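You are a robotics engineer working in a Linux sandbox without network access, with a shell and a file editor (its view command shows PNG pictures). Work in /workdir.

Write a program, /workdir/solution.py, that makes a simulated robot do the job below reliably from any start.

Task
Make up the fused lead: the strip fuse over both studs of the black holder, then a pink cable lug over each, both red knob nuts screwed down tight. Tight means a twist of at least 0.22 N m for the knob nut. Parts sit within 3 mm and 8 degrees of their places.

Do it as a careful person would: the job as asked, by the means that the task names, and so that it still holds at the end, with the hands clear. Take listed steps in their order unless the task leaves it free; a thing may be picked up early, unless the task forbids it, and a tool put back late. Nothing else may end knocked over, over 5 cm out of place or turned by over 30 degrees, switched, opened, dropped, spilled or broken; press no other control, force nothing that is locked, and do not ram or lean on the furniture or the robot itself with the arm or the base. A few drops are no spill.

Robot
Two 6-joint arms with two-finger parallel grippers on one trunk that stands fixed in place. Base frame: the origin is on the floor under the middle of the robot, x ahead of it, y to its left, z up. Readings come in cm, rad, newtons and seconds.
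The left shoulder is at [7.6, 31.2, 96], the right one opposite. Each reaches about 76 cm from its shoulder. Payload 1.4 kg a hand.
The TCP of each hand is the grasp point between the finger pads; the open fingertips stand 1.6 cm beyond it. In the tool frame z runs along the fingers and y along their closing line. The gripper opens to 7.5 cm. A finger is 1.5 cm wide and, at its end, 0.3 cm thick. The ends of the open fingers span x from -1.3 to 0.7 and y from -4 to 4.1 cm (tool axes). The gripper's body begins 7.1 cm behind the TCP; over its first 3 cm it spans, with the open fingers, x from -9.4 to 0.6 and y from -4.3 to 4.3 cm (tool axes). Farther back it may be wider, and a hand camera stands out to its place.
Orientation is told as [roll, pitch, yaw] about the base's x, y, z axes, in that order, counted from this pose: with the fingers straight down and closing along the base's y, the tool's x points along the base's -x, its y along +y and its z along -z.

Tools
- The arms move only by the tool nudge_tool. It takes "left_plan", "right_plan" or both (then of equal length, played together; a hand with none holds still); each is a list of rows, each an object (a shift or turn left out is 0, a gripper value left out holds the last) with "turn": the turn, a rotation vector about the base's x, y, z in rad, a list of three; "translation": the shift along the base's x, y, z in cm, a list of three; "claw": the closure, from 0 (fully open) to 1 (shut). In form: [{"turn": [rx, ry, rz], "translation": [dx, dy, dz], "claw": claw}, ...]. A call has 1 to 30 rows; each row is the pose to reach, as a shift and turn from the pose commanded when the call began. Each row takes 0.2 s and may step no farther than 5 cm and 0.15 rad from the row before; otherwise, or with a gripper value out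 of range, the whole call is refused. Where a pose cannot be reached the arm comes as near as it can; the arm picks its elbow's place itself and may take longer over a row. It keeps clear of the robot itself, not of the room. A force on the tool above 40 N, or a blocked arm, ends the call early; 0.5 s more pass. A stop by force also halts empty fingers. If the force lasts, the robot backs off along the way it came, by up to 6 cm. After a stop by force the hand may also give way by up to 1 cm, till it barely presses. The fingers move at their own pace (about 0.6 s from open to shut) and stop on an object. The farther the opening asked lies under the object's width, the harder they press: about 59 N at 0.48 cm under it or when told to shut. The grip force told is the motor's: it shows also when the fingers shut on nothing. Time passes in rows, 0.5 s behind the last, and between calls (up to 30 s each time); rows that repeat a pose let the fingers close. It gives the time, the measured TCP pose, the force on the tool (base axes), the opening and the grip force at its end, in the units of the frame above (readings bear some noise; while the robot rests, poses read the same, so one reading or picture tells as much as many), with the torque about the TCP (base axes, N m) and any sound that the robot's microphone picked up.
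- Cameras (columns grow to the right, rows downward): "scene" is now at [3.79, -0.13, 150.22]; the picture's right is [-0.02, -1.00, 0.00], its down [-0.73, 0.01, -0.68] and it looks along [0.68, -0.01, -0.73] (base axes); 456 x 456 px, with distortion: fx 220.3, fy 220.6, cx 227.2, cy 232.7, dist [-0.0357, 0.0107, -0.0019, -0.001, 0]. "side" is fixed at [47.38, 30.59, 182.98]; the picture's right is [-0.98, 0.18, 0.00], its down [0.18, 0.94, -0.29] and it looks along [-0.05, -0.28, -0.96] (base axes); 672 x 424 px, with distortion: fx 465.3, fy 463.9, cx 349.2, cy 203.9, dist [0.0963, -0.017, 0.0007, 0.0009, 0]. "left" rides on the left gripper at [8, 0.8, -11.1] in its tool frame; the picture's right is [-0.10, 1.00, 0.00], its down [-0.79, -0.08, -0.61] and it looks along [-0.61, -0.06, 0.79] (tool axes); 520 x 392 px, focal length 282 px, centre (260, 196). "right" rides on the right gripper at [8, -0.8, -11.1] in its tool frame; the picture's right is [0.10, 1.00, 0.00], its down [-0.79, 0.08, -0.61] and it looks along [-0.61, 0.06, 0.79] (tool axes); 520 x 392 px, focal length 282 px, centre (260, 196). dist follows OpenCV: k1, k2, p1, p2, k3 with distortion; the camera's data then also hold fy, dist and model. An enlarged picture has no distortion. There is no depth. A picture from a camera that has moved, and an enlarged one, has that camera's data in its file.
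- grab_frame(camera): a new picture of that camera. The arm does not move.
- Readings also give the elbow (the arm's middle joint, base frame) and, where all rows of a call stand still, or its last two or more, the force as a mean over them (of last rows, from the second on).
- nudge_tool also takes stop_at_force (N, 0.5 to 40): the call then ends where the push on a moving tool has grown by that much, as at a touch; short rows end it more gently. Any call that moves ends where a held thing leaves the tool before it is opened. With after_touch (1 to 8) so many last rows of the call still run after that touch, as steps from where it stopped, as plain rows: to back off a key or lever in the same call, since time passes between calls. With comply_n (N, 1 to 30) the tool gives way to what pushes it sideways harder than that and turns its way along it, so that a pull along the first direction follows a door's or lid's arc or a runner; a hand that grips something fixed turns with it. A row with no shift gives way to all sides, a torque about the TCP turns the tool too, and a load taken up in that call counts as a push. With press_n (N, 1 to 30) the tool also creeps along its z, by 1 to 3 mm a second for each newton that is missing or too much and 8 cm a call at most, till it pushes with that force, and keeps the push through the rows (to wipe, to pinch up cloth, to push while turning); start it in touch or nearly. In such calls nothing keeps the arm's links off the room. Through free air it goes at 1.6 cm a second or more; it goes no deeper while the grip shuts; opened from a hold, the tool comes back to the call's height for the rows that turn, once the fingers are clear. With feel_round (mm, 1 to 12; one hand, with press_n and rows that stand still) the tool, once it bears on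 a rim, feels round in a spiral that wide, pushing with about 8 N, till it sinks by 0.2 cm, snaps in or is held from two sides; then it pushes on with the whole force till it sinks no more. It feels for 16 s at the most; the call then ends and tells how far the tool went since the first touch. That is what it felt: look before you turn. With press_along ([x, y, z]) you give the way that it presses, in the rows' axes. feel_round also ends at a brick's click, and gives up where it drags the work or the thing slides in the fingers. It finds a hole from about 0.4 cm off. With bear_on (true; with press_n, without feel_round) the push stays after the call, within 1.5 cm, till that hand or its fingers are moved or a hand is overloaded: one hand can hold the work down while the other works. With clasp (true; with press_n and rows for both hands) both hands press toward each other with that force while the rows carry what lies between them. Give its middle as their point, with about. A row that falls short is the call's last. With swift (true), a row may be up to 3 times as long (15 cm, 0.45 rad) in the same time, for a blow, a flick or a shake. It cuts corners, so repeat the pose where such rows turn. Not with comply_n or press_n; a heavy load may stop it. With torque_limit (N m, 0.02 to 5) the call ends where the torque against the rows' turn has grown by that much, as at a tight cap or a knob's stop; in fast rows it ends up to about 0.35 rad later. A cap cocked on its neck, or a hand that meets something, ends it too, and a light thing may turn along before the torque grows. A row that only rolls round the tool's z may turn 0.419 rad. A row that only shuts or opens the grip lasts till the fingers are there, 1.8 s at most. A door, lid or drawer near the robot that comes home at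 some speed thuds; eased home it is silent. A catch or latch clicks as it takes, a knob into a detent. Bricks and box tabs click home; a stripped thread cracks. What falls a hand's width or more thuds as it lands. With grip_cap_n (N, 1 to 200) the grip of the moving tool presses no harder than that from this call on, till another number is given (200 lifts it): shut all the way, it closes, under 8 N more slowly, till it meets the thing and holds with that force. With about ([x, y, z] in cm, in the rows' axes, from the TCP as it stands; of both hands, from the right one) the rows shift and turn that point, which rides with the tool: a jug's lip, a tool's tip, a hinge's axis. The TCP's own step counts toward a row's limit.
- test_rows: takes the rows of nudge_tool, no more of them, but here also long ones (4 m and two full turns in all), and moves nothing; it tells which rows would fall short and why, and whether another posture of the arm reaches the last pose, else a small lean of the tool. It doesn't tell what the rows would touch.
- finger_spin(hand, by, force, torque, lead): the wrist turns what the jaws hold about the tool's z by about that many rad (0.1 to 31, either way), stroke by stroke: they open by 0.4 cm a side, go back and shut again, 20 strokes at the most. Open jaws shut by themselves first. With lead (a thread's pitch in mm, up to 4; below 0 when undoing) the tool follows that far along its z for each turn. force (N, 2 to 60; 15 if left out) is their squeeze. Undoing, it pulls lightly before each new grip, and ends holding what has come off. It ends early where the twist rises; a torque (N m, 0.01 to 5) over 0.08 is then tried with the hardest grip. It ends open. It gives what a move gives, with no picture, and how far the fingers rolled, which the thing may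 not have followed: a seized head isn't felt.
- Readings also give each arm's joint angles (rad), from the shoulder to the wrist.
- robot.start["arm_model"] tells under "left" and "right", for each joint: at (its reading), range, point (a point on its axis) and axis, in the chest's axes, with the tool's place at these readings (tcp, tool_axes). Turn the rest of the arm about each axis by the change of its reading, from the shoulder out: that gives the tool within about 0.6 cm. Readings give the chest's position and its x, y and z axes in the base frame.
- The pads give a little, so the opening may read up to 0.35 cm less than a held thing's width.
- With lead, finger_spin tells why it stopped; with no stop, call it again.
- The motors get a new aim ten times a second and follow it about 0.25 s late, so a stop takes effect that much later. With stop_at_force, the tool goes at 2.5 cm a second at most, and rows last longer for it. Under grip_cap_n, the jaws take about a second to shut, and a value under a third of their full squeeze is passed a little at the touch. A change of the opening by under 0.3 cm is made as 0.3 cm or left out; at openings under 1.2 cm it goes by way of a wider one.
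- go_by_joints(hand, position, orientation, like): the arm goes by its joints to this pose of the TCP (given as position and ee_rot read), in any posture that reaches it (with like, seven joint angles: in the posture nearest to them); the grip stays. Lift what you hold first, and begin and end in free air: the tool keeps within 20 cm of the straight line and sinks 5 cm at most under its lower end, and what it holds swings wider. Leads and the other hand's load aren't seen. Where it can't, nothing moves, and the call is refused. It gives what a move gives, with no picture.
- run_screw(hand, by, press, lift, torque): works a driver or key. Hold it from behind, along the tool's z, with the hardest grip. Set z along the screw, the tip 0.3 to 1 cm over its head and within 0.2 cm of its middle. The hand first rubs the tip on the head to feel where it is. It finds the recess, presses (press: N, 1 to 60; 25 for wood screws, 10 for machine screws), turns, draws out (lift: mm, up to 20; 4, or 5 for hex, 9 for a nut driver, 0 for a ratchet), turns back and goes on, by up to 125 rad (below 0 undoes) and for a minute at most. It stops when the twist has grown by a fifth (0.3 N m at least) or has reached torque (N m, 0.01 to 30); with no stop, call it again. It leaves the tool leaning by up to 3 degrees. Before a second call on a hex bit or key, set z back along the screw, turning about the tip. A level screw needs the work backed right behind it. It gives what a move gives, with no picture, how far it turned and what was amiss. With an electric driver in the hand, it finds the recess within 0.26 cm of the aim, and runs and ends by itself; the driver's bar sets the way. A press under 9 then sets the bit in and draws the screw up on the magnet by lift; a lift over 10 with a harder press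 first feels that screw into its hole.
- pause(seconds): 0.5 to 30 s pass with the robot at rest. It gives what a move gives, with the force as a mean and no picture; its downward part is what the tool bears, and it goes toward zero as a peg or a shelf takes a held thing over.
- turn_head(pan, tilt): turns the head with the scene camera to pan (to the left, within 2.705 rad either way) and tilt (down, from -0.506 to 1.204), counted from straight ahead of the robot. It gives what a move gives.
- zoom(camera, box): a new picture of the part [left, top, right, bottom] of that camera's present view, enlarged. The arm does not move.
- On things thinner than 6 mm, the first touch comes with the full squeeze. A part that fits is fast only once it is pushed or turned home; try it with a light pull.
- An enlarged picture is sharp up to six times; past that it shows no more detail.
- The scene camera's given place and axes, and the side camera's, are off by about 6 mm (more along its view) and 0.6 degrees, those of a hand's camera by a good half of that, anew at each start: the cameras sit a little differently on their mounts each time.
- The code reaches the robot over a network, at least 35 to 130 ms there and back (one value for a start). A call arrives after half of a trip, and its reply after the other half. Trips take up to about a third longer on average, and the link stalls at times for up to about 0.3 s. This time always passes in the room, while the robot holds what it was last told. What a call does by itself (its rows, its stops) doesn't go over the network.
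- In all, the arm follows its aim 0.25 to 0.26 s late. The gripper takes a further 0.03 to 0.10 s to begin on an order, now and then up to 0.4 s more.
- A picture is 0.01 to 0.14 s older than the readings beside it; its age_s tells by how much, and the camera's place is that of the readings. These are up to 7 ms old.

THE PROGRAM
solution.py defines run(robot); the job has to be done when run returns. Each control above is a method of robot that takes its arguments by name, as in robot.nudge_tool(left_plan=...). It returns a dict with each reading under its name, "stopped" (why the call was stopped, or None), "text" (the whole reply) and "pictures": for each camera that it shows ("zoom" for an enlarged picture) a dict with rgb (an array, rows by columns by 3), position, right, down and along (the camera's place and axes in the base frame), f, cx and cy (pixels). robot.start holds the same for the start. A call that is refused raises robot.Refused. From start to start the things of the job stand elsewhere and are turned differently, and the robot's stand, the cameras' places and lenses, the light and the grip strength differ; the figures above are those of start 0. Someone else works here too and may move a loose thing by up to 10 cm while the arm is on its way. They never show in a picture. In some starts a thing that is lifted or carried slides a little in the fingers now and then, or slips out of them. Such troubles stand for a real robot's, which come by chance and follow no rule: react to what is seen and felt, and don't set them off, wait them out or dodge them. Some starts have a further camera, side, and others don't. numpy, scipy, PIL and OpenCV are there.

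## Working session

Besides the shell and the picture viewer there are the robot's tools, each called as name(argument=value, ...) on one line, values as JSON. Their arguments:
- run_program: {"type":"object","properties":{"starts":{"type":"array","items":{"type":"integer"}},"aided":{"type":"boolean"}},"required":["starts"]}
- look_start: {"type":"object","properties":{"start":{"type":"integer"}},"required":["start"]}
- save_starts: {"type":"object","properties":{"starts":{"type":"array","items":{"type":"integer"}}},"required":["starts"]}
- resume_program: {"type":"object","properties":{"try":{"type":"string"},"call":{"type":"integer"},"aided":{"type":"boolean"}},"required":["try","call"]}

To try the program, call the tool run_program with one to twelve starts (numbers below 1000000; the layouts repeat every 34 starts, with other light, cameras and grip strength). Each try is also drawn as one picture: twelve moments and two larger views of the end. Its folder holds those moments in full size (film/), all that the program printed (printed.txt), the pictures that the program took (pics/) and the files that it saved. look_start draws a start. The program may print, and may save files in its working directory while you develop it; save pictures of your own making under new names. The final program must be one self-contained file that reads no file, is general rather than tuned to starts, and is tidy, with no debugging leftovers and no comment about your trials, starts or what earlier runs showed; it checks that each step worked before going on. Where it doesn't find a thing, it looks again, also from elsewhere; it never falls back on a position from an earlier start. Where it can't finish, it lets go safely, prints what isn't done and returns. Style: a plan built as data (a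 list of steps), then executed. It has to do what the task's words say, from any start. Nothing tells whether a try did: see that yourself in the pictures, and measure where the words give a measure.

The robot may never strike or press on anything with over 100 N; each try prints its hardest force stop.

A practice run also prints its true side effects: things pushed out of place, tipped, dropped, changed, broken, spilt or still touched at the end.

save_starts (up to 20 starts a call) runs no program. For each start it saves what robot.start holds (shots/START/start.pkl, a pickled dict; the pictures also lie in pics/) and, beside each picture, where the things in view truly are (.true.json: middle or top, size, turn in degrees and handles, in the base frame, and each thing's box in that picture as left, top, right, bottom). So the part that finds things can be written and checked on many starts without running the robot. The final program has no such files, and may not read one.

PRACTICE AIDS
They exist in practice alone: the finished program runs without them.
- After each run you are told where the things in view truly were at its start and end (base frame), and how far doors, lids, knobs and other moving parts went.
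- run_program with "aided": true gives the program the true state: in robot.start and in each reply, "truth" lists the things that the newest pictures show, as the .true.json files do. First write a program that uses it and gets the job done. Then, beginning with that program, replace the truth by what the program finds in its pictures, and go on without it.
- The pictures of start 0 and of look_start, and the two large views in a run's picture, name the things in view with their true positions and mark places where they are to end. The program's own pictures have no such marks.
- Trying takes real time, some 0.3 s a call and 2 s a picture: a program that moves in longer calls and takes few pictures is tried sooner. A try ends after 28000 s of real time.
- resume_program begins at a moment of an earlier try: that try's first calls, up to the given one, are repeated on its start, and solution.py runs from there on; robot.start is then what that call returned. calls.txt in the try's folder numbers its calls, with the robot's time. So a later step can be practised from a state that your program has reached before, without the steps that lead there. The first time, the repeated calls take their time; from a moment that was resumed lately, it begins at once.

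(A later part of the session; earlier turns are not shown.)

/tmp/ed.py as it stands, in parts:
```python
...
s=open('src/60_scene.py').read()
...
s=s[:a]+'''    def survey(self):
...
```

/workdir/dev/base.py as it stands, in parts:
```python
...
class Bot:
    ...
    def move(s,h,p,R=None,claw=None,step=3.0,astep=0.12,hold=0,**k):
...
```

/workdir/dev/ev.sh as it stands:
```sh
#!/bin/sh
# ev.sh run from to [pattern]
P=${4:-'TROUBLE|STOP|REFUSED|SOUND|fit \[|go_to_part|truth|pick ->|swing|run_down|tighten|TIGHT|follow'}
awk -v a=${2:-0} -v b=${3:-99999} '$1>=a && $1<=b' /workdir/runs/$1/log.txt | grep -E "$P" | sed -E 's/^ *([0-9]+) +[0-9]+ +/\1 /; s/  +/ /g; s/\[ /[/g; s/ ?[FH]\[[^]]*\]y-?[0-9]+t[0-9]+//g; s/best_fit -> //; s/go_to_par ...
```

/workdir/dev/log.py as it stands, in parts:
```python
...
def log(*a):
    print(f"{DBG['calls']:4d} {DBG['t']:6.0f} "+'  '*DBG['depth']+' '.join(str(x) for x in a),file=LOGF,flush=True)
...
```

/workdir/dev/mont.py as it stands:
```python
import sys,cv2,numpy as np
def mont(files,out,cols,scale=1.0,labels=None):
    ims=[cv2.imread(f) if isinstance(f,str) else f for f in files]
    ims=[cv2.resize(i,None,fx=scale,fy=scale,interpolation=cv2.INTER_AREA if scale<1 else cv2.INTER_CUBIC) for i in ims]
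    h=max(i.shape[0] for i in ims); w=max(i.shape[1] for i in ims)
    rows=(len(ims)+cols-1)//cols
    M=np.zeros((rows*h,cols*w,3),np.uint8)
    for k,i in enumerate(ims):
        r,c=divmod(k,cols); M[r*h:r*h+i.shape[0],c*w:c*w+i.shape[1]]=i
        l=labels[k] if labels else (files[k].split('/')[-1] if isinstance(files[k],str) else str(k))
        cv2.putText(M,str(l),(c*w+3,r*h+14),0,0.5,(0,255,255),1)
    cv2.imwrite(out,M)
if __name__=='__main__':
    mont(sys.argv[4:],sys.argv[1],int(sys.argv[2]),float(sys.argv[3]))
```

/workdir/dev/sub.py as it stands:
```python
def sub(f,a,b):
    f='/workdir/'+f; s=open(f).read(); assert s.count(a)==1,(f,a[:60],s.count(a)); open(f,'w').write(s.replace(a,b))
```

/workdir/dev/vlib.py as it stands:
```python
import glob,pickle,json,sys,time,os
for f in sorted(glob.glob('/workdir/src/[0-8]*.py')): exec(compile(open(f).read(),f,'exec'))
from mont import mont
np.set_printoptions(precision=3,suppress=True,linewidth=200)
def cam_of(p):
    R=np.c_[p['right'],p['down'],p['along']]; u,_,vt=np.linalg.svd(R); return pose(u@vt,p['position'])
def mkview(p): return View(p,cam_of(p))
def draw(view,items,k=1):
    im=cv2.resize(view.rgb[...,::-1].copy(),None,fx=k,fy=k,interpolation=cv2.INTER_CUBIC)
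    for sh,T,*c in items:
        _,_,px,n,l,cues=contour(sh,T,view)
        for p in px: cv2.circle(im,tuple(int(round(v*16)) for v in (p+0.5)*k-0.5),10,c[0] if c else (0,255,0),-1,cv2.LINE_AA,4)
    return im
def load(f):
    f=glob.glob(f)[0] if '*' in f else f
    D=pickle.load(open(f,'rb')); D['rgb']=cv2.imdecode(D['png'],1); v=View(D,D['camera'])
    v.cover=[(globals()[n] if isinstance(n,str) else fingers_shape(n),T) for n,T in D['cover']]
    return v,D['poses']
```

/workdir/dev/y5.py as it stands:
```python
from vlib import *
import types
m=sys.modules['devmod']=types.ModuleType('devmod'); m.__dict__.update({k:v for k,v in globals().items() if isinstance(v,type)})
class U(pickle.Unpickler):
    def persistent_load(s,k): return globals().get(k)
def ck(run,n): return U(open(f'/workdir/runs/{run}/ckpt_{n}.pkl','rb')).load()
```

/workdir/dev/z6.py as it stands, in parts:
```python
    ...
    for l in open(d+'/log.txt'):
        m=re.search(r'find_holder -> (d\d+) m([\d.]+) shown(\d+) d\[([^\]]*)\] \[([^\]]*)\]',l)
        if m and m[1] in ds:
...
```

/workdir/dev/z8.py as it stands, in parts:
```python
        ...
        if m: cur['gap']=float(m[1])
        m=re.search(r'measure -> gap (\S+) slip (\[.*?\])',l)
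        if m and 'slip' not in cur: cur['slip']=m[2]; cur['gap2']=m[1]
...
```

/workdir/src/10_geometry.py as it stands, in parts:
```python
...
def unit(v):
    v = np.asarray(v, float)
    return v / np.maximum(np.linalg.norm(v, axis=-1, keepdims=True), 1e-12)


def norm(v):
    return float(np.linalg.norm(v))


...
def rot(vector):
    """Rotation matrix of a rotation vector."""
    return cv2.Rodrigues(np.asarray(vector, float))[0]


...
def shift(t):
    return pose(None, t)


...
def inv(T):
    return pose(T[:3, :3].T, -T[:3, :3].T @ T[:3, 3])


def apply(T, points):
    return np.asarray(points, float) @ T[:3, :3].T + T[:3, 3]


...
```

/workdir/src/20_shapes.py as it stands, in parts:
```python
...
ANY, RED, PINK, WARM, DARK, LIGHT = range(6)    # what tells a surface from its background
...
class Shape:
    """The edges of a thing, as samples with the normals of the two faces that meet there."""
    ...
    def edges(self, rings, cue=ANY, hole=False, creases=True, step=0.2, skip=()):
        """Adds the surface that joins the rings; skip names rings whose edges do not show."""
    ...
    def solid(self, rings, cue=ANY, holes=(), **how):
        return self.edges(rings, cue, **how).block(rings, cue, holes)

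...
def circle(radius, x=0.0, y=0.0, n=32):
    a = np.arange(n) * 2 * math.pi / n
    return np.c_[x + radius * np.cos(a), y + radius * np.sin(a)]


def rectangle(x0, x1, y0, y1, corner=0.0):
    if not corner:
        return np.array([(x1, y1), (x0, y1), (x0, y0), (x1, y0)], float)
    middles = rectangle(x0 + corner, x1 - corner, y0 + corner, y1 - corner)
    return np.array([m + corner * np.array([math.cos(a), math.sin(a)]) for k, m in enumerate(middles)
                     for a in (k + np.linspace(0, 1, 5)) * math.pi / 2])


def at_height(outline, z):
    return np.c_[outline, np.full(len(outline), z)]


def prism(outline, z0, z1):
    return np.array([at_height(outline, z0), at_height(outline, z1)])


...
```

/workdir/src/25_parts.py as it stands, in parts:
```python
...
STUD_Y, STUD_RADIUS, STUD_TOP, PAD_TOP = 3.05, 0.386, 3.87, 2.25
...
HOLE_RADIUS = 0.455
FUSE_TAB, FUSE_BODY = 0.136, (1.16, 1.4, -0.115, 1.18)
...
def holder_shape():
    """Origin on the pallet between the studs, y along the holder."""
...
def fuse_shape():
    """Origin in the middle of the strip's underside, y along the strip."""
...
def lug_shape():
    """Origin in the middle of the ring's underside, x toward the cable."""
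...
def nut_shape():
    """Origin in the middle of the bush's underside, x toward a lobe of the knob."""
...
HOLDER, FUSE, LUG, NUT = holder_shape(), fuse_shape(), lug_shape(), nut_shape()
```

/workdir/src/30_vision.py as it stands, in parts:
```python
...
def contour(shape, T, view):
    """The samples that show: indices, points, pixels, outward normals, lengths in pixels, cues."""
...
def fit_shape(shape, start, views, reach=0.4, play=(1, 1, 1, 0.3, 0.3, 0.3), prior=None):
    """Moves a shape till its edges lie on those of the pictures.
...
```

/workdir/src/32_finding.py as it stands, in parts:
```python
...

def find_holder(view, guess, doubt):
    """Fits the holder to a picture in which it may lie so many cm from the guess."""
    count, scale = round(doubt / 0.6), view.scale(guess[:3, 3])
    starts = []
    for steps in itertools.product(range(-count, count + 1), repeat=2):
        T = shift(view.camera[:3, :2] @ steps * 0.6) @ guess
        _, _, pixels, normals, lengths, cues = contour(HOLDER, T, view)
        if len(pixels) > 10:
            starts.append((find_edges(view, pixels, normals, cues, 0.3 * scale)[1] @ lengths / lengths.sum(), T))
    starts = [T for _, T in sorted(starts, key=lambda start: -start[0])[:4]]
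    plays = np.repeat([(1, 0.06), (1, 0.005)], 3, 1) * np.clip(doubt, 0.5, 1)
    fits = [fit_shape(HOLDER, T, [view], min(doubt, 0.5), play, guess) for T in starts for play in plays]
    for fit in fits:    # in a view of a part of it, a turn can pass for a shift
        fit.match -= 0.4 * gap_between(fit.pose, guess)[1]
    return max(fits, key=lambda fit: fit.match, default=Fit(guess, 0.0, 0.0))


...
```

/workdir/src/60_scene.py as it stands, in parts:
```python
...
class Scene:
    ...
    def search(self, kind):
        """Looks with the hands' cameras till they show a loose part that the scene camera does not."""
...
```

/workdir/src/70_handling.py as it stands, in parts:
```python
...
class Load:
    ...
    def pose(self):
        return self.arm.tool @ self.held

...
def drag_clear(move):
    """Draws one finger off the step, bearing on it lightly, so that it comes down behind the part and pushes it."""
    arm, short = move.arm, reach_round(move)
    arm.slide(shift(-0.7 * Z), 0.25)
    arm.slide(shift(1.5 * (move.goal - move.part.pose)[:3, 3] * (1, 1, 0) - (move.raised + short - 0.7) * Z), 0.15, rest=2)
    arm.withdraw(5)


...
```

```bash
cd /workdir && for x in "037_start1093 222 250" "036_start178 272 300" "036_start188 262 300" "033_start160 209 240"; do set -- $x; echo == $1; W=150 dev/ev.sh $1 $2 $3 'TROUBLE|SOUND|truth|off_seat|best_fit -> d[0-9]+ nut|release' | tail -9; done
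```

```text
== 037_start1093
233 d082 nut [42.1 -3.9 83.7] y58 t1 tr0.7 ERR[-0.0 -0.2 -0.1] true y-60 t2
235 d084 nut [42.3 -3.8 83.1] y58 t1 tr0.7 ERR[0.0 -0.2 -0.1] true y-60 t2
235 off_seat -> [0.1 0.0 0.1]
236 release 
241 d085 nut [42.1 -4. 82.4] y22 t0 tr0.1 ERR[-11.5 1.3 4.4] true y-88 t180
241 TROUBLE in swing : the nut is not on its stud
246 d086 nut [42.1 -3.9 82.4 ] y22 t0 tr0.1 ERR[-11.5 1.3 4.4 ] true y-88 t180
247 d087 nut [42.0 -9.9 82.2] y26 t0 tr0.1 ERR[-11.6 -4.6 4.2] true y-88 t180
250 d090 nut [37.7 12.0 79.4] y-13 t1 tr0.9 ERR[0.1 -0.1 0.0] true y46 t0
== 036_start178
282 d105 nut [42.5 -1.3 84.7] y80 t1 tr0.6 ERR[-0.0 0.0 -0.1] true y19 t1
289 d108 nut [42.5 -2.2 83.8] y79 t2 tr0.6 ERR[-0.1 -0.7 -0.1] true y19 t1
289 d109 nut [42.5 -2.1 83.8] y79 t3 tr0.6 ERR[-0.1 -0.7 -0.1] true y19 t1
292 d112 nut [42.4 -1.0 83.8 ] y79 t1 tr0.6 ERR[-0.2 -0.5 -0.1 ] true y19 t1
292 d113 nut [42.4 -1. 83.7] y79 t1 tr0.6 ERR[-0.2 -0.5 -0.1] true y19 t1
295 d116 nut [42.4 -1.5 83.7] y80 t1 tr0.6 ERR[-0.1 -0.8 -0.1] true y19 t1
295 d117 nut [42.4 -1.5 83.7] y80 t1 tr0.6 ERR[-0.1 -0.8 -0.1] true y19 t1
298 d120 nut [42.5 -0.9 83.7] y78 t0 tr0.6 ERR[-0.1 -0.5 -0.0] true y19 t2
298 d121 nut [42.5 -0.9 83.6] y78 t1 tr0.6 ERR[-0.1 -0.5 -0.1] true y19 t2
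== 036_start188
284 d119 nut [38.2 -1.5 83.2] y84 t1 tr0.6 ERR[-0.1 -0.4 -0.0] true y-35 t1
284 off_seat -> [-0.0 -0.0 0.2]
285 release 
290 d120 nut [38.3 -1.5 82.3 ] y30 t0 tr0.1 ERR[-0.0 -6.2 -0.6 ] true y-1 t0
290 TROUBLE in swing : the nut is not on its stud
295 d121 nut [38.3 4.6 82.8] y-2 t0 tr0.8 ERR[0.0 -0.0 -0.0] true y-1 t0
296 d123 nut [38.3 -1.5 82.2] y29 t0 tr0.1 ERR[-0.0 -6.2 -0.6] true y-1 t0
299 d126 nut [25.4 -0.1 80.8] y162 t86 tr0.9 ERR[-0.3 0.0 0.2] true y162 t90
299 truth L[36.1,6.2,82.4]y138t15 L[39.0,-2.1,82.4]y-39t16 N[25.3,1.4,80.7]y162t90 N[37.5,5.1,84.1]y-1t0
== 033_start160
224 d090 nut [42.8 -0.1 83.0] y1 t1 tr0.6 ERR[0.0 -0.0 -0.1] true y0 t2
224 off_seat -> [0. 0.0 0.0]
225 release 
230 d091 nut [42.8 -0.1 82.3] y27 t0 tr0.1 ERR[-0.0 -6.1 -0.5] true y3 t0
230 TROUBLE in swing : the nut is not on its stud
235 d092 nut [42.8 5.9 82.8] y2 t0 tr0.8 ERR[0. -0.0 -0.0] true y3 t0
236 d094 nut [42.8 -0.1 82.3] y28 t0 tr0.1 ERR[-0.0 -6.1 -0.5] true y3 t0
239 d098 nut [28.8 -10.8 80.6] y112 t88 tr0.9 ERR[-0.0 -0.0 -0.0] true y111 t90
239 truth L[43.9,-2.2,82.5]y-40t15 L[44.0,6.1,82.4]y39t16 N[42.5,5.1,84.1]y3t0 N[29.6,-11.3,80.7]y111t90
```

```bash
cd /workdir && cat dev/peek.py; python3 dev/mont.py dev/m1.png 3 1.0 runs/036_start178/d105_nut.jpg runs/036_start178/d109_nut.jpg runs/036_start178/d113_nut.jpg runs/036_start188/d119_nut.jpg runs/037_start1093/d084_nut.jpg runs/033_start160/d090_nut.jpg; awk '$1>=272 && $1<=300' runs/036_start178/log.txt | sed -E 's/  +/ /g' | cut -c1-150 | grep -E "holder|settle"
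```

```text
def run(robot):
    link=Link(robot); head=Head(link)
    picture = link.call("grab_frame", camera="scene")["pictures"]["scene"]; head.whole = View(picture, camera_pose(picture))
    cv2.imwrite('a.jpg',head.look((46,-2,84),8).rgb[...,::-1])
    cv2.imwrite('b.jpg',robot.grab_frame(camera='right')['pictures']['right']['rgb'][...,::-1])
    print([robot.start['right_'+k] for k in ('position','ee_rot','joint angles','finger_gap')])
 281 473 settle -> right miss [ 0.08 0.05 -0.01] 0.4
 282 473 find_holder -> d103 m0.50 shown60 d[-0.09 0.16 0.16] [ 0.16 0.98 -0.54]
 288 484 settle -> right miss [ 0.08 -0.06 0.08] 0.1
 289 484 find_holder -> d106 m0.47 shown56 d[-0.03 0.02 -0.03] [-0. 0.05 0.04]
 289 484 find_holder -> d107 m0.50 shown48 d[-0.05 0.83 -0.01] [-0.22 1.04 0.05]
 291 489 settle -> right miss [-0.04 0.01 0.02] 0.3
 292 489 find_holder -> d110 m0.44 shown55 d[-0. -0.26 -0.04] [0.01 0.03 0.03]
 292 489 find_holder -> d111 m0.46 shown50 d[-0.01 -0.3 -0.05] [-0.67 0.82 0.02]
 294 494 settle -> right miss [-0.03 -0.03 -0.01] 0.2
 295 494 find_holder -> d114 m0.43 shown58 d[0.02 0.2 0.01] [0.03 0.36 0.07]
 295 494 find_holder -> d115 m0.44 shown54 d[ 0.03 -0.51 0.01] [ 0.18 -0.1 0.05]
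 297 499 settle -> right miss [ 0. 0.08 -0.03] 0.4
 298 499 find_holder -> d118 m0.46 shown55 d[-0.02 -0.2 0.02] [-0.02 -0.02 0.01]
 298 499 find_holder -> d119 m0.46 shown55 d[-0.02 -0.2 0.01] [-0.13 -0.02 0.01]
```

View /workdir/dev/m1.png

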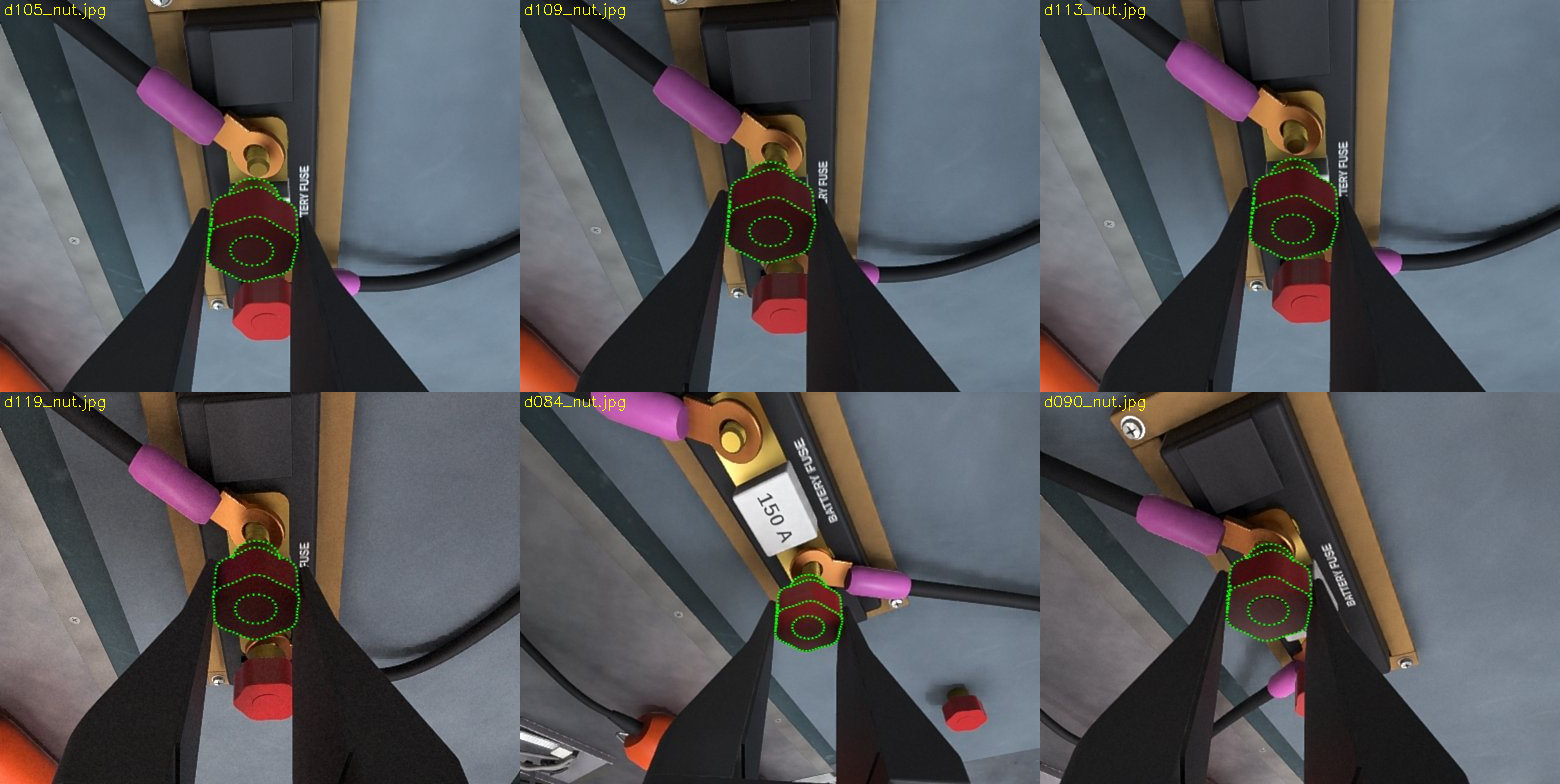

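```bash
cd /workdir && cat src/20_shapes.py src/25_parts.py; sed -n 45,150p src/30_vision.py
```

```text
# ---------------------------------------------------------------- shapes

ANY, RED, PINK, WARM, DARK, LIGHT = range(6)    # what tells a surface from its background


class Block:
    """A convex solid that hides what is behind it, with holes along its z."""

    INSET = 0.03

    def __init__(self, points, cue, holes):
        self.points = np.asarray(points, float).reshape(-1, 3)
        planes = ConvexHull(self.points).equations
        self.planes = planes[np.unique(planes.round(4), axis=0, return_index=True)[1]]
        self.cue, self.holes = cue, holes

    def hides(self, points, eye):
        normals, offsets = self.planes[:, :3], self.planes[:, 3] + self.INSET
        rays = eye - points
        height, rate = points @ normals.T + offsets, rays @ normals.T
        t = -height / np.where(np.abs(rate) < 1e-9, 1e-9, rate)
        enter = np.where(rate < 0, t, 0).max(1).clip(0)
        leave = np.where(rate >= 0, t, 1).min(1).clip(None, 1)
        hidden = enter < leave
        for x, y, radius in self.holes:
            through = [np.hypot(*(points[:, :2] + rays[:, :2] * s[:, None] - (x, y)).T) < radius + self.INSET
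                       for s in (enter, leave)]
            hidden &= ~(through[0] & through[1])
        return hidden


class Shape:
    """The edges of a thing, as samples with the normals of the two faces that meet there."""

    def __init__(self):
        self.samples = np.zeros((0, 15))
        self.blocks = []

    def edges(self, rings, cue=ANY, hole=False, creases=True, step=0.2, skip=()):
        """Adds the surface that joins the rings; skip names rings whose edges do not show."""
        rings = np.asarray(rings, float)
        ahead = np.roll(rings, -1, 1)
        side = unit(np.cross(ahead[1:] - rings[:-1], rings[1:] - ahead[:-1]))
        if np.sum(side[0] * (rings[0] - rings[0].mean(0))) * (-1 if hole else 1) < 0:
            side = -side
        cap = np.broadcast_to(unit(np.cross(rings[0], ahead[0]).sum(0)), rings[:1].shape)
        cap = cap * np.sign(cap[0, 0] @ (rings[-1].mean(0) - rings[0].mean(0)))
        faces = np.concatenate([-cap, side, cap])
        shown = [i for i in range(len(rings)) if i not in skip]
        lines = np.concatenate([
            np.concatenate([rings, ahead, faces[:-1], faces[1:]], -1)[shown].reshape(-1, 12),
            np.concatenate([rings[:-1], rings[1:], np.roll(side, 1, 1), side], -1).reshape(-1, 12)])
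        rows = []
        for a, b, n1, n2 in lines.reshape(-1, 4, 3):
            count = max(1, round(norm(b - a) / step))
            crease = creases and n1 @ n2 < 0.6
            rows += [[*(a + (b - a) * (i + 0.5) / count), *((b - a) / count), *n1, *n2, crease, cue, hole]
                     for i in range(count)]
        self.samples = np.concatenate([self.samples, rows])
        return self

    def block(self, points, cue=ANY, holes=()):
        self.blocks.append(Block(points, cue, holes))
        return self

    def solid(self, rings, cue=ANY, holes=(), **how):
        return self.edges(rings, cue, **how).block(rings, cue, holes)

    @property
    def corners(self):
        return np.concatenate([block.points for block in self.blocks if block.cue != ANY])

    def hides(self, T, points, eye):
        back = inv(T)
        points, eye = apply(back, points), apply(back, eye)
        hidden = np.zeros(len(points), bool)
        for block in self.blocks:
            hidden |= block.hides(points, eye)
        return hidden


def circle(radius, x=0.0, y=0.0, n=32):
    a = np.arange(n) * 2 * math.pi / n
    return np.c_[x + radius * np.cos(a), y + radius * np.sin(a)]


def rectangle(x0, x1, y0, y1, corner=0.0):
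    if not corner:
        return np.array([(x1, y1), (x0, y1), (x0, y0), (x1, y0)], float)
    middles = rectangle(x0 + corner, x1 - corner, y0 + corner, y1 - corner)
    return np.array([m + corner * np.array([math.cos(a), math.sin(a)]) for k, m in enumerate(middles)
                     for a in (k + np.linspace(0, 1, 5)) * math.pi / 2])


def at_height(outline, z):
    return np.c_[outline, np.full(len(outline), z)]


def prism(outline, z0, z1):
    return np.array([at_height(outline, z0), at_height(outline, z1)])


def lathe(profile, x=0.0, y=0.0, n=32):
    return np.array([at_height(circle(r, x, y, n), z) for r, z in profile])


# ---------------------------------------------------------------- the things of the job

STUD_Y, STUD_RADIUS, STUD_TOP, PAD_TOP = 3.05, 0.386, 3.87, 2.25
FRAME = (3.41, 8.54, 0.77)           # half widths and height of the wooden frame round the holder
HOLE_RADIUS = 0.455
FUSE_TAB, FUSE_BODY = 0.136, (1.16, 1.4, -0.115, 1.18)
LUG_RING, LUG_TAB = 0.977, 0.244
SLEEVE_RADIUS, SLEEVE_SPAN, SLEEVE_Z = 0.645, (1.573, 4.465), 0.625
CABLE_RADIUS, CABLE_LENGTH = 0.46, 16.5
KNOB_RADIUS, KNOB_LOBE, KNOB_SPAN, BUSH_RADIUS = 1.31, 0.066, (1.16, 2.4), 0.787


def holder_shape():
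    """Origin on the pallet between the studs, y along the holder."""
    shape = Shape()
    shape.solid(prism(rectangle(-FRAME[0], FRAME[0], -FRAME[1], FRAME[1]), 0, FRAME[2]), WARM, step=0.4)
    shape.edges(prism(rectangle(-2.22, 2.22, -7.3, 7.3), 0, FRAME[2]), hole=True, step=0.4, skip=(0,))
    body = [at_height(rectangle(d - 2.25, 2.25 - d, d - 7.3, 7.3 - d), z)
            for d, z in ((0, 0), (0, 1.4), (0.225, 1.925), (0.75, 2.15))]
    shape.solid(body, DARK, creases=False, step=0.4)
    stud = [(STUD_RADIUS, PAD_TOP), (STUD_RADIUS, STUD_TOP - 0.14), (STUD_RADIUS - 0.14, STUD_TOP)]
    for side in (-1, 1):
        shape.solid(lathe([(1.094, 2.15), (1.094, PAD_TOP)], 0, side * STUD_Y), WARM, creases=False)
        shape.solid(lathe(stud, 0, side * STUD_Y, 24), WARM, creases=False, skip=(0,))
        shape.solid(prism(rectangle(-1.3, 1.3, *sorted([side * 4.73, side * 7.25])), 2.15, 2.44),
                    DARK, creases=False, step=0.4, skip=(0,))
    return shape


def fuse_shape():
    """Origin in the middle of the strip's underside, y along the strip."""
    shape, holes = Shape(), [(0, side * STUD_Y, HOLE_RADIUS) for side in (-1, 1)]
    shape.solid(prism(rectangle(-1.1, 1.1, -4.24, 4.24, 0.53), 0, FUSE_TAB), WARM, holes, creases=False)
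    for x, y, radius in holes:
        shape.edges(prism(circle(radius, x, y, 24), 0, FUSE_TAB), WARM, hole=True, creases=False)
    wide, long, low, high = FUSE_BODY
    body = [at_height(rectangle(d - wide, wide - d, d - long, long - d), z)
            for d, z in ((0, low), (0, high - 0.1), (0.1, high))]
    return shape.solid(body, LIGHT, creases=False)


def along_lug(profile, n=32):
    return lathe(profile, n=n)[..., [2, 0, 1]] + SLEEVE_Z * Z


def lug_shape():
    """Origin in the middle of the ring's underside, x toward the cable."""
    shape, (start, end), neck = Shape(), SLEEVE_SPAN, 0.635
    opening = math.asin(neck / LUG_RING)
    arc = np.linspace(opening, 2 * math.pi - opening, 28)
    outline = np.r_[LUG_RING * np.c_[np.cos(arc), np.sin(arc)], [(start + 0.1, -neck), (start + 0.1, neck)]]
    shape.edges(prism(outline, 0, LUG_TAB), WARM, creases=False)
    shape.edges(prism(circle(HOLE_RADIUS, n=24), 0, LUG_TAB), WARM, hole=True, creases=False)
    shape.block(prism(circle(LUG_RING), 0, LUG_TAB), WARM, [(0, 0, HOLE_RADIUS)])
    shape.block(prism(rectangle(0.6, start + 0.1, -neck, neck), 0, LUG_TAB), WARM)
    sleeve = [(0.49, start), (SLEEVE_RADIUS, start + 0.35), (SLEEVE_RADIUS, end - 0.35), (0.49, end)]
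    shape.solid(along_lug(sleeve), PINK, creases=False)
    return shape.block(along_lug([(CABLE_RADIUS, end), (CABLE_RADIUS, end + 3)], 12))


def nut_shape():
    """Origin in the middle of the bush's underside, x toward a lobe of the knob."""
    shape, (low, high) = Shape(), KNOB_SPAN
    outline = circle(1, n=60) * (KNOB_RADIUS + KNOB_LOBE * np.cos(np.arange(60) * math.pi / 5))[:, None]
    shape.edges(prism(outline, low, high), RED).block(prism(outline[::5] * 0.99, low, high), RED)
    shape.solid(lathe([(BUSH_RADIUS - 0.06, 0), (BUSH_RADIUS, 0.06), (BUSH_RADIUS, low)]),
                WARM, creases=False, skip=(2,))
    shape.edges(prism(circle(0.425, n=24), 0, low), hole=True, skip=(1,))
    return shape.edges(prism(circle(0.625, n=24), high - 0.3, high), hole=True, skip=(0,))


FINGER_FRONT, FINGER_TIP = 0.56, 1.64
FINGER_SECTIONS = (    # z, back edge, inner face, outer face
    (FINGER_TIP, -0.5, 0, 0.277), (0.4, -1.69, 0, 0.5), (-1.09, -2.99, 0.08, 0.766),
    (-3.0, -5.09, 0.276, 1.566), (-4.9, -9.0, 0.6, 2.4))


def finger_rings(side, gap):
    return [at_height(rectangle(back, FINGER_FRONT, *sorted(side * (gap / 2 + np.array(faces)))), z)
            for z, back, *faces in FINGER_SECTIONS]


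def fingers_shape(gap):
    """Both fingers in the tool frame; only their ends give edges."""
    shape = Shape()
    for side in (-1, 1):
        rings = finger_rings(side, gap)
        shape.edges(rings[:4], DARK, creases=False, step=0.25, skip=(1, 2, 3))
        for pair in zip(rings, rings[1:]):
            shape.block(pair)
    return shape.block(prism(rectangle(-9.4, FINGER_FRONT, -5.5, 5.5), -10, -7.1))


STRAIGHT_CABLE = (SLEEVE_SPAN[1] + np.arange(CABLE_LENGTH))[:, None] * X + SLEEVE_Z * Z
HOLDER, FUSE, LUG, NUT = holder_shape(), fuse_shape(), lug_shape(), nut_shape()


        ray = self.ray(pixels)
        return self.eye + ray * ((z - self.eye[2]) / np.minimum(ray[..., 2:], -0.02))

    def scale(self, point):
        """Pixels for each cm at a point."""
        return self.f / max(1.0, (point - self.eye) @ self.camera[:3, 2])

    def inside(self, pixels, border=3):
        return np.all((pixels > border) & (pixels < self.size - border), -1)

    def paint(self, shape, T, canvas, place=lambda pixels: pixels):
        """Fills the outline of each block with 1 + its cue, the nearest last."""
        solids = [(apply(T, block.points), block.cue) for block in shape.blocks]
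        for points, cue in sorted(solids, key=lambda solid: -norm(solid[0].mean(0) - self.eye)):
            outline = np.clip(place(self.project(points)) * 16, -1e6, 1e6).astype(np.int32)
            cv2.fillConvexPoly(canvas, cv2.convexHull(outline), 1 + cue, shift=4)
        return canvas


def sample(image, pixels):
    return cv2.remap(image, pixels.astype(np.float32), None, cv2.INTER_LINEAR, borderMode=cv2.BORDER_REPLICATE)


# The change of L, a and b on going from the background into a surface.
CUES = np.array([(0, 0, 0), (0, 0.9, 0.4), (0, 0.9, -0.4), (0, 0.2, 1.0), (-0.7, 0, 0), (0.7, 0, 0)])


def contour(shape, T, view):
    """The samples that show: indices, points, pixels, outward normals, lengths in pixels, cues."""
    s = shape.samples
    sight = apply(inv(T), view.eye) - s[:, :3]
    first, second = np.sum(sight * s[:, 6:9], 1) > 0, np.sum(sight * s[:, 9:12], 1) > 0
    rim = first != second
    index = np.flatnonzero(rim | (first & second & (s[:, 12] > 0)))
    points = apply(T, s[index, :3])
    shown = view.inside(view.project(points))
    for other, where in [(shape, T)] + view.cover:
        shown[shown] = ~other.hides(where, points[shown], view.eye)
    index, points = index[shown], points[shown]
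    s, pixels = s[index], view.project(points)
    along = view.project(points + s[:, 3:6] @ T[:3, :3].T) - pixels
    normals = unit(along) @ np.array([[0, 1], [-1, 0]])
    out = view.project(points + 0.01 * (s[:, 6:9] + s[:, 9:12]) @ T[:3, :3].T) - pixels
    normals *= np.where(np.sum(out * normals, 1) < 0, -1, 1)[:, None]
    cues = np.where(rim[index], s[:, 13], ANY).astype(int)
    return index, points, pixels, normals, np.linalg.norm(along, axis=1), cues


def find_edges(view, pixels, normals, cues, spread):
    """For each sample the offset of the likeliest edge along its normal, and the trust in it."""
    step = max(0.5, spread / 4)
    offsets = np.arange(-12, 13) * step
    lab = sample(view.lab, pixels[:, None] + offsets[None, :, None] * normals[:, None])
    change = (lab[:, :-2] - lab[:, 2:]) / min(1.0, step) ** 0.7
    any_change = np.linalg.norm(change * (0.6, 1, 1), axis=2)
    cued = np.sum(change * CUES[cues][:, None], 2).clip(0)
    trust_any = np.array([0.7, 0.15, 0.15, 0.6, 0.4, 0.6])[cues][:, None]
    strength = np.maximum(any_change * trust_any, cued)
    mid, before, after = strength[:, 1:-1], strength[:, :-2], strength[:, 2:]
    peak = (mid > before) & (mid >= after)
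    where = offsets[2:-2] + step * np.where(peak, 0.5 * (after - before) / (2 * mid - before - after + 1e-6), 0)
    score = peak * mid ** 2 / (mid ** 2 + 16) * (mid / (mid + 15) + 0.5) / 1.2 * np.exp(-0.5 * (where / spread) ** 2)
    best = score.argmax(1)[:, None]
    return np.take_along_axis(where, best, 1)[:, 0], np.take_along_axis(score, best, 1)[:, 0]


@dataclass
class Fit:
    pose: np.ndarray
    match: float    # the share of the visible outline that lies on edges of the picture
    shown: float    # the length of the visible outline, cm


def fit_shape(shape, start, views, reach=0.4, play=(1, 1, 1, 0.3, 0.3, 0.3), prior=None):
    """Moves a shape till its edges lie on those of the pictures.

    reach is how far off the start may be; play says how far the shape is likely to be
    shifted along and turned about the base's axes from the prior pose.
    """
    T, prior = start.copy(), start if prior is None else prior
    stiffness = 1 / np.square(play)
    spreads = [reach]
    while spreads[-1] * max(v.scale(T[:3, 3]) for v in views) > 1.5:
        spreads.append(spreads[-1] * 0.78)
    for spread in spreads + spreads[-1:] * 3:
        away = np.r_[T[:3, 3] - prior[:3, 3], rotvec(T[:3, :3] @ prior[:3, :3].T)]
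        H, g, matched, shown = np.diag(stiffness), -stiffness * away, 0.0, 1e-6
        for view in views:
            _, points, pixels, normals, lengths, cues = contour(shape, T, view)
            if len(points) < 4:
                continue
            scale = view.scale(T[:3, 3])
            sigma = max(1.5, spread * scale)
            offsets, trust = find_edges(view, pixels, normals, cues, sigma)
            local = (points - view.eye) @ view.camera[:3, :3]
            push = np.c_[normals, -np.sum(normals * local[:, :2], 1) / local[:, 2]] * view.f / local[:, 2:]
            push = push @ view.camera[:3, :3].T
            J = np.c_[push, np.cross(points - T[:3, 3], push)]
            weight = trust * lengths / (3 * sigma ** 2)
            H, g = H + (J.T * weight) @ J, g + (J.T * weight) @ offsets
            matched, shown = matched + trust @ lengths / scale, shown + lengths.sum() / scale
        step = np.linalg.solve(H, g)
        T = shift(step[:3]) @ turn(step[3:], T[:3, 3]) @ T
    return Fit(T, matched / shown, shown)
```

```bash
cd /workdir && python3 - <<'E'
import sys,re; sys.path.insert(0,'dev')
from sub import sub
sub('src/25_parts.py','''def fuse_shape():
    """Origin in the middle of the strip's underside, y along the strip."""
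    shape, holes = Shape(), [(0, side * STUD_Y, HOLE_RADIUS) for side in (-1, 1)]
    shape.solid(prism(rectangle(-1.1, 1.1, -4.24, 4.24, 0.53), 0, FUSE_TAB), WARM, holes, creases=False)
    for x, y, radius in holes:
        shape.edges(prism(circle(radius, x, y, 24), 0, FUSE_TAB), WARM, hole=True, creases=False)
    wide, long, low, high = FUSE_BODY
    body = [at_height(rectangle(d - wide, wide - d, d - long, long - d), z)
''','''def with_fuse(shape, level):
    """Adds a fuse along y, with the middle of the strip's underside at a level over the origin."""
    holes, span = [(0, side * STUD_Y, HOLE_RADIUS) for side in (-1, 1)], (level, level + FUSE_TAB)
    shape.solid(prism(rectangle(-1.1, 1.1, -4.24, 4.24, 0.53), *span), WARM, holes, creases=False)
    for x, y, radius in holes:
        shape.edges(prism(circle(radius, x, y, 24), *span), WARM, hole=True, creases=False)
    wide, long, low, high = FUSE_BODY
    body = [at_height(rectangle(d - wide, wide - d, d - long, long - d), level + z)
''')
sub('src/25_parts.py',"holder_shape(), fuse_shape(), lug_shape(), nut_shape()\n","holder_shape(), with_fuse(Shape(), 0), lug_shape(), nut_shape()\nFUSED_HOLDER = with_fuse(holder_shape(), PAD_TOP)\n")
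sub('src/32_finding.py',"def find_holder(view, guess, doubt):","def find_holder(shape, view, guess, doubt):")
sub('src/32_finding.py',"contour(HOLDER, T, view)","contour(shape, T, view)")
sub('src/32_finding.py',"fit_shape(HOLDER, T, [view], min","fit_shape(shape, T, [view], min")
sub('src/70_handling.py',"shift(-0.7 * Z), 0.25)","shift(-1.1 * Z), 0.25)")
sub('src/70_handling.py',"(move.raised + short - 0.7)","(move.raised + short - 0.8)")
E
cat > dev/w4.py <<'E'
from y5 import *
import re
items=[]
for r in sorted(glob.glob('/workdir/runs/03[367]_*')):
    L=[re.sub(r'\s+',' ',l).strip() for l in open(r+'/log.txt')]
    H=U(open(sorted(glob.glob(r+'/ckpt*'))[0],'rb')).load().scene.holder
    calls={}
    for l in L: calls.setdefault(l.split()[0],[]).append(l)
    for c,ls in calls.items():
        hs=[re.search(r'find_holder -> (d\d+) m([\d.]+)',l) for l in ls]; hs=[h for h in hs if h]
        ps=[re.search(r'best_fit -> d\d+ (lug|nut) \[(.*?)\].*ERR\[(.*?)\]',l) for l in ls]; ps=[p for p in ps if p]
        if hs and ps and any('measure ->' in l for l in ls):
            h=hs[0] if len(hs)==1 or float(hs[0][2])+.02>=float(hs[1][2]) else hs[1]
            if len(hs)>1 and abs(float(hs[0][2])+.02-float(hs[1][2]))<.011: continue
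            items.append((r,h[1],ps[0][1],np.array(ps[0][2].split(),float),np.array(ps[0][3].split(),float),H))
pickle.dump(items,open('/tmp/reg.pkl','wb'))
E=np.array([i[4] for i in items]); print(len(E),E.mean(0),E.std(0),np.percentile(np.linalg.norm(E[:,:2],axis=1),[50,90,95,99]))
E
cat > dev/w5.py <<'E'
from vlib import *
from multiprocessing import Pool
items=pickle.load(open('/tmp/reg.pkl','rb'))
items=[x for i,x in enumerate(items) if norm(x[4][:2])>.17 or i%5==0]
def reg(shape,v,guess,doubt=0.3):
    fit=find_holder(shape,v,guess,doubt)
    if fit.match<0.48: fit=max(fit,find_holder(shape,v,guess,3.0),key=lambda f:f.match+.02*(f is fit))
    return fit
def one(x):
    r,d,k,p,e,H=x
    v,(T,)=load(f'{r}/{d}_holder.pkl'); pv=apply(T@inv(H),p); truth=p-e
    rng=np.random.default_rng(int(d[1:])); guess=shift(e*(1,1,0)+rng.normal(0,.12,3))@T@pose(rot(rng.normal(0,.006,3)))
    out=[]
    for shape in (HOLDER,FUSED_HOLDER):
        if shape is FUSED_HOLDER: v.cover=[c for c in v.cover if c[0] is not FUSE]
        f=reg(shape,v,guess); out.append(np.r_[apply(H@inv(f.pose),pv)-truth,f.match])
    return out
if __name__=='__main__':
    R=np.array(Pool(2).map(one,items)); print(len(R))
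    for j in (0,1): print(R[:,j].mean(0),R[:,j].std(0),np.percentile(np.linalg.norm(R[:,j,:2],axis=1),[50,75,90,95,99]),np.percentile(R[:,j,3],[1,10,50]))
    for x,o in zip(items,R):
        if np.linalg.norm(o[:,:2],axis=1).max()>.3: print(x[0].split('/')[-1],x[1],x[2],x[4],o[0].round(2),o[1].round(2))
E
cd dev; python3 w4.py; export OMP_NUM_THREADS=1; time python3 w5.py
```

```text
636 [ 0.011 -0.001 -0.066] [0.084 0.094 0.12 ] [0.081 0.182 0.233 0.362]
187
[ 0.028 -0.007 -0.075  0.564] [0.12  0.135 0.139 0.061] [0.114 0.199 0.262 0.325 0.591] [0.435 0.481 0.567]
[ 0.019  0.015 -0.045  0.575] [0.114 0.1   0.167 0.062] [0.115 0.177 0.227 0.291 0.381] [0.433 0.488 0.578]
033_start145 d074 nut [-0.03 -0.29 -0.11] [-0.02 -0.34 -0.08  0.58] [-0.02 -0.19 -0.1   0.62]
036_start171 d051 lug [ 0.34  0.15 -0.33] [ 0.33  0.15 -0.33  0.51] [ 0.35  0.18 -0.32  0.55]
036_start171 d053 lug [ 0.22  0.19 -0.23] [ 0.23  0.18 -0.22  0.48] [ 0.25  0.21 -0.23  0.53]
036_start171 d060 lug [ 0.28  0.14 -0.19] [ 0.28  0.14 -0.19  0.51] [ 0.32  0.16 -0.18  0.54]
036_start171 d062 lug [ 0.25  0.13 -0.13] [ 0.28  0.13 -0.14  0.51] [ 0.33  0.16 -0.15  0.56]
036_start171 d069 lug [ 0.28  0.2  -0.26] [ 0.29  0.2  -0.25  0.42] [ 0.33  0.22 -0.25  0.51]
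036_start171 d072 lug [ 0.26  0.2  -0.12] [ 0.27  0.19 -0.1   0.49] [ 0.26  0.22 -0.13  0.54]
036_start171 d074 lug [ 0.26  0.19 -0.11] [ 0.27  0.19 -0.11  0.52] [ 0.27  0.21 -0.1   0.53]
036_start171 d206 nut [ 0.07 -0.27 -0.01] [ 0.07 -0.26 -0.01  0.63] [ 0.11 -0.36  0.07  0.64]
036_start178 d118 nut [-0.16 -0.56 -0.08] [-0.17 -0.57 -0.08  0.46] [-0.15 -0.11 -0.09  0.45]
036_start188 d105 nut [-0.12 -0.71 -0.1 ] [-0.13 -0.72 -0.1   0.48] [ 0.02 -0.06 -0.07  0.49]
036_start188 d109 nut [-0.14 -0.54 -0.07] [-0.16 -0.53 -0.09  0.47] [-0.02 -0.11 -0.05  0.43]
036_start188 d113 nut [-0.18 -0.57 -0.13] [-0.15 -0.57 -0.13  0.48] [-0.07 -0.14 -0.12  0.45]
036_start188 d116 nut [-0.14 -0.5  -0.08] [-0.14 -0.48 -0.12  0.47] [-0.04 -0.1  -0.06  0.43]
037_start1093 d079 nut [-0.02 -0.29 -0.2 ] [-0.05 -0.3  -0.22  0.59] [ 0.01 -0.03 -0.26  0.6 ]
real	0m34.835s
user	1m6.500s
sys	0m0.659s
```

```bash
cd /workdir/dev && cat > w6.py <<'E'
from vlib import *
items=pickle.load(open('/tmp/reg.pkl','rb')); out={'lug':[],'nut':[]}
for r,d,k,p,e,H in items:
    cam=pickle.load(open(f'{r}/{d}_holder.pkl','rb'))['camera']; s=unit(p-cam[:3,3]); v=unit(s*(1,1,0))
    out[k].append((e@v,e@np.cross(Z,v),e[2],e@s,norm(e-s*(e@s)),norm(s[:2])))
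for k,o in out.items():
    o=np.array(o); print(k,len(o),o.mean(0),o.std(0),'\n',np.percentile(o,[1,5,95,99],axis=0))
E
python3 w6.py; cd ..;  python3 dev/mont.py dev/m1.png 2 1.4 runs/036_start171/d060_holder.jpg runs/036_start171/d061_lug.jpg
```

```text
lug 373 [-0.015 -0.021 -0.036  0.027  0.084  0.459] [0.09  0.064 0.123 0.137 0.055 0.165] 
 [[-0.195 -0.191 -0.364 -0.252  0.014  0.106]
 [-0.143 -0.151 -0.22  -0.173  0.023  0.29 ]
 [ 0.136  0.078  0.144  0.245  0.182  0.825]
 [ 0.312  0.101  0.213  0.434  0.251  0.981]]
nut 263 [-0.019 -0.013 -0.109  0.066  0.111  0.663] [0.126 0.063 0.099 0.134 0.086 0.111] 
 [[-0.576 -0.181 -0.34  -0.306  0.014  0.378]
 [-0.207 -0.116 -0.29  -0.124  0.028  0.492]
 [ 0.134  0.085  0.029  0.294  0.247  0.856]
 [ 0.182  0.121  0.08   0.351  0.515  0.894]]
```

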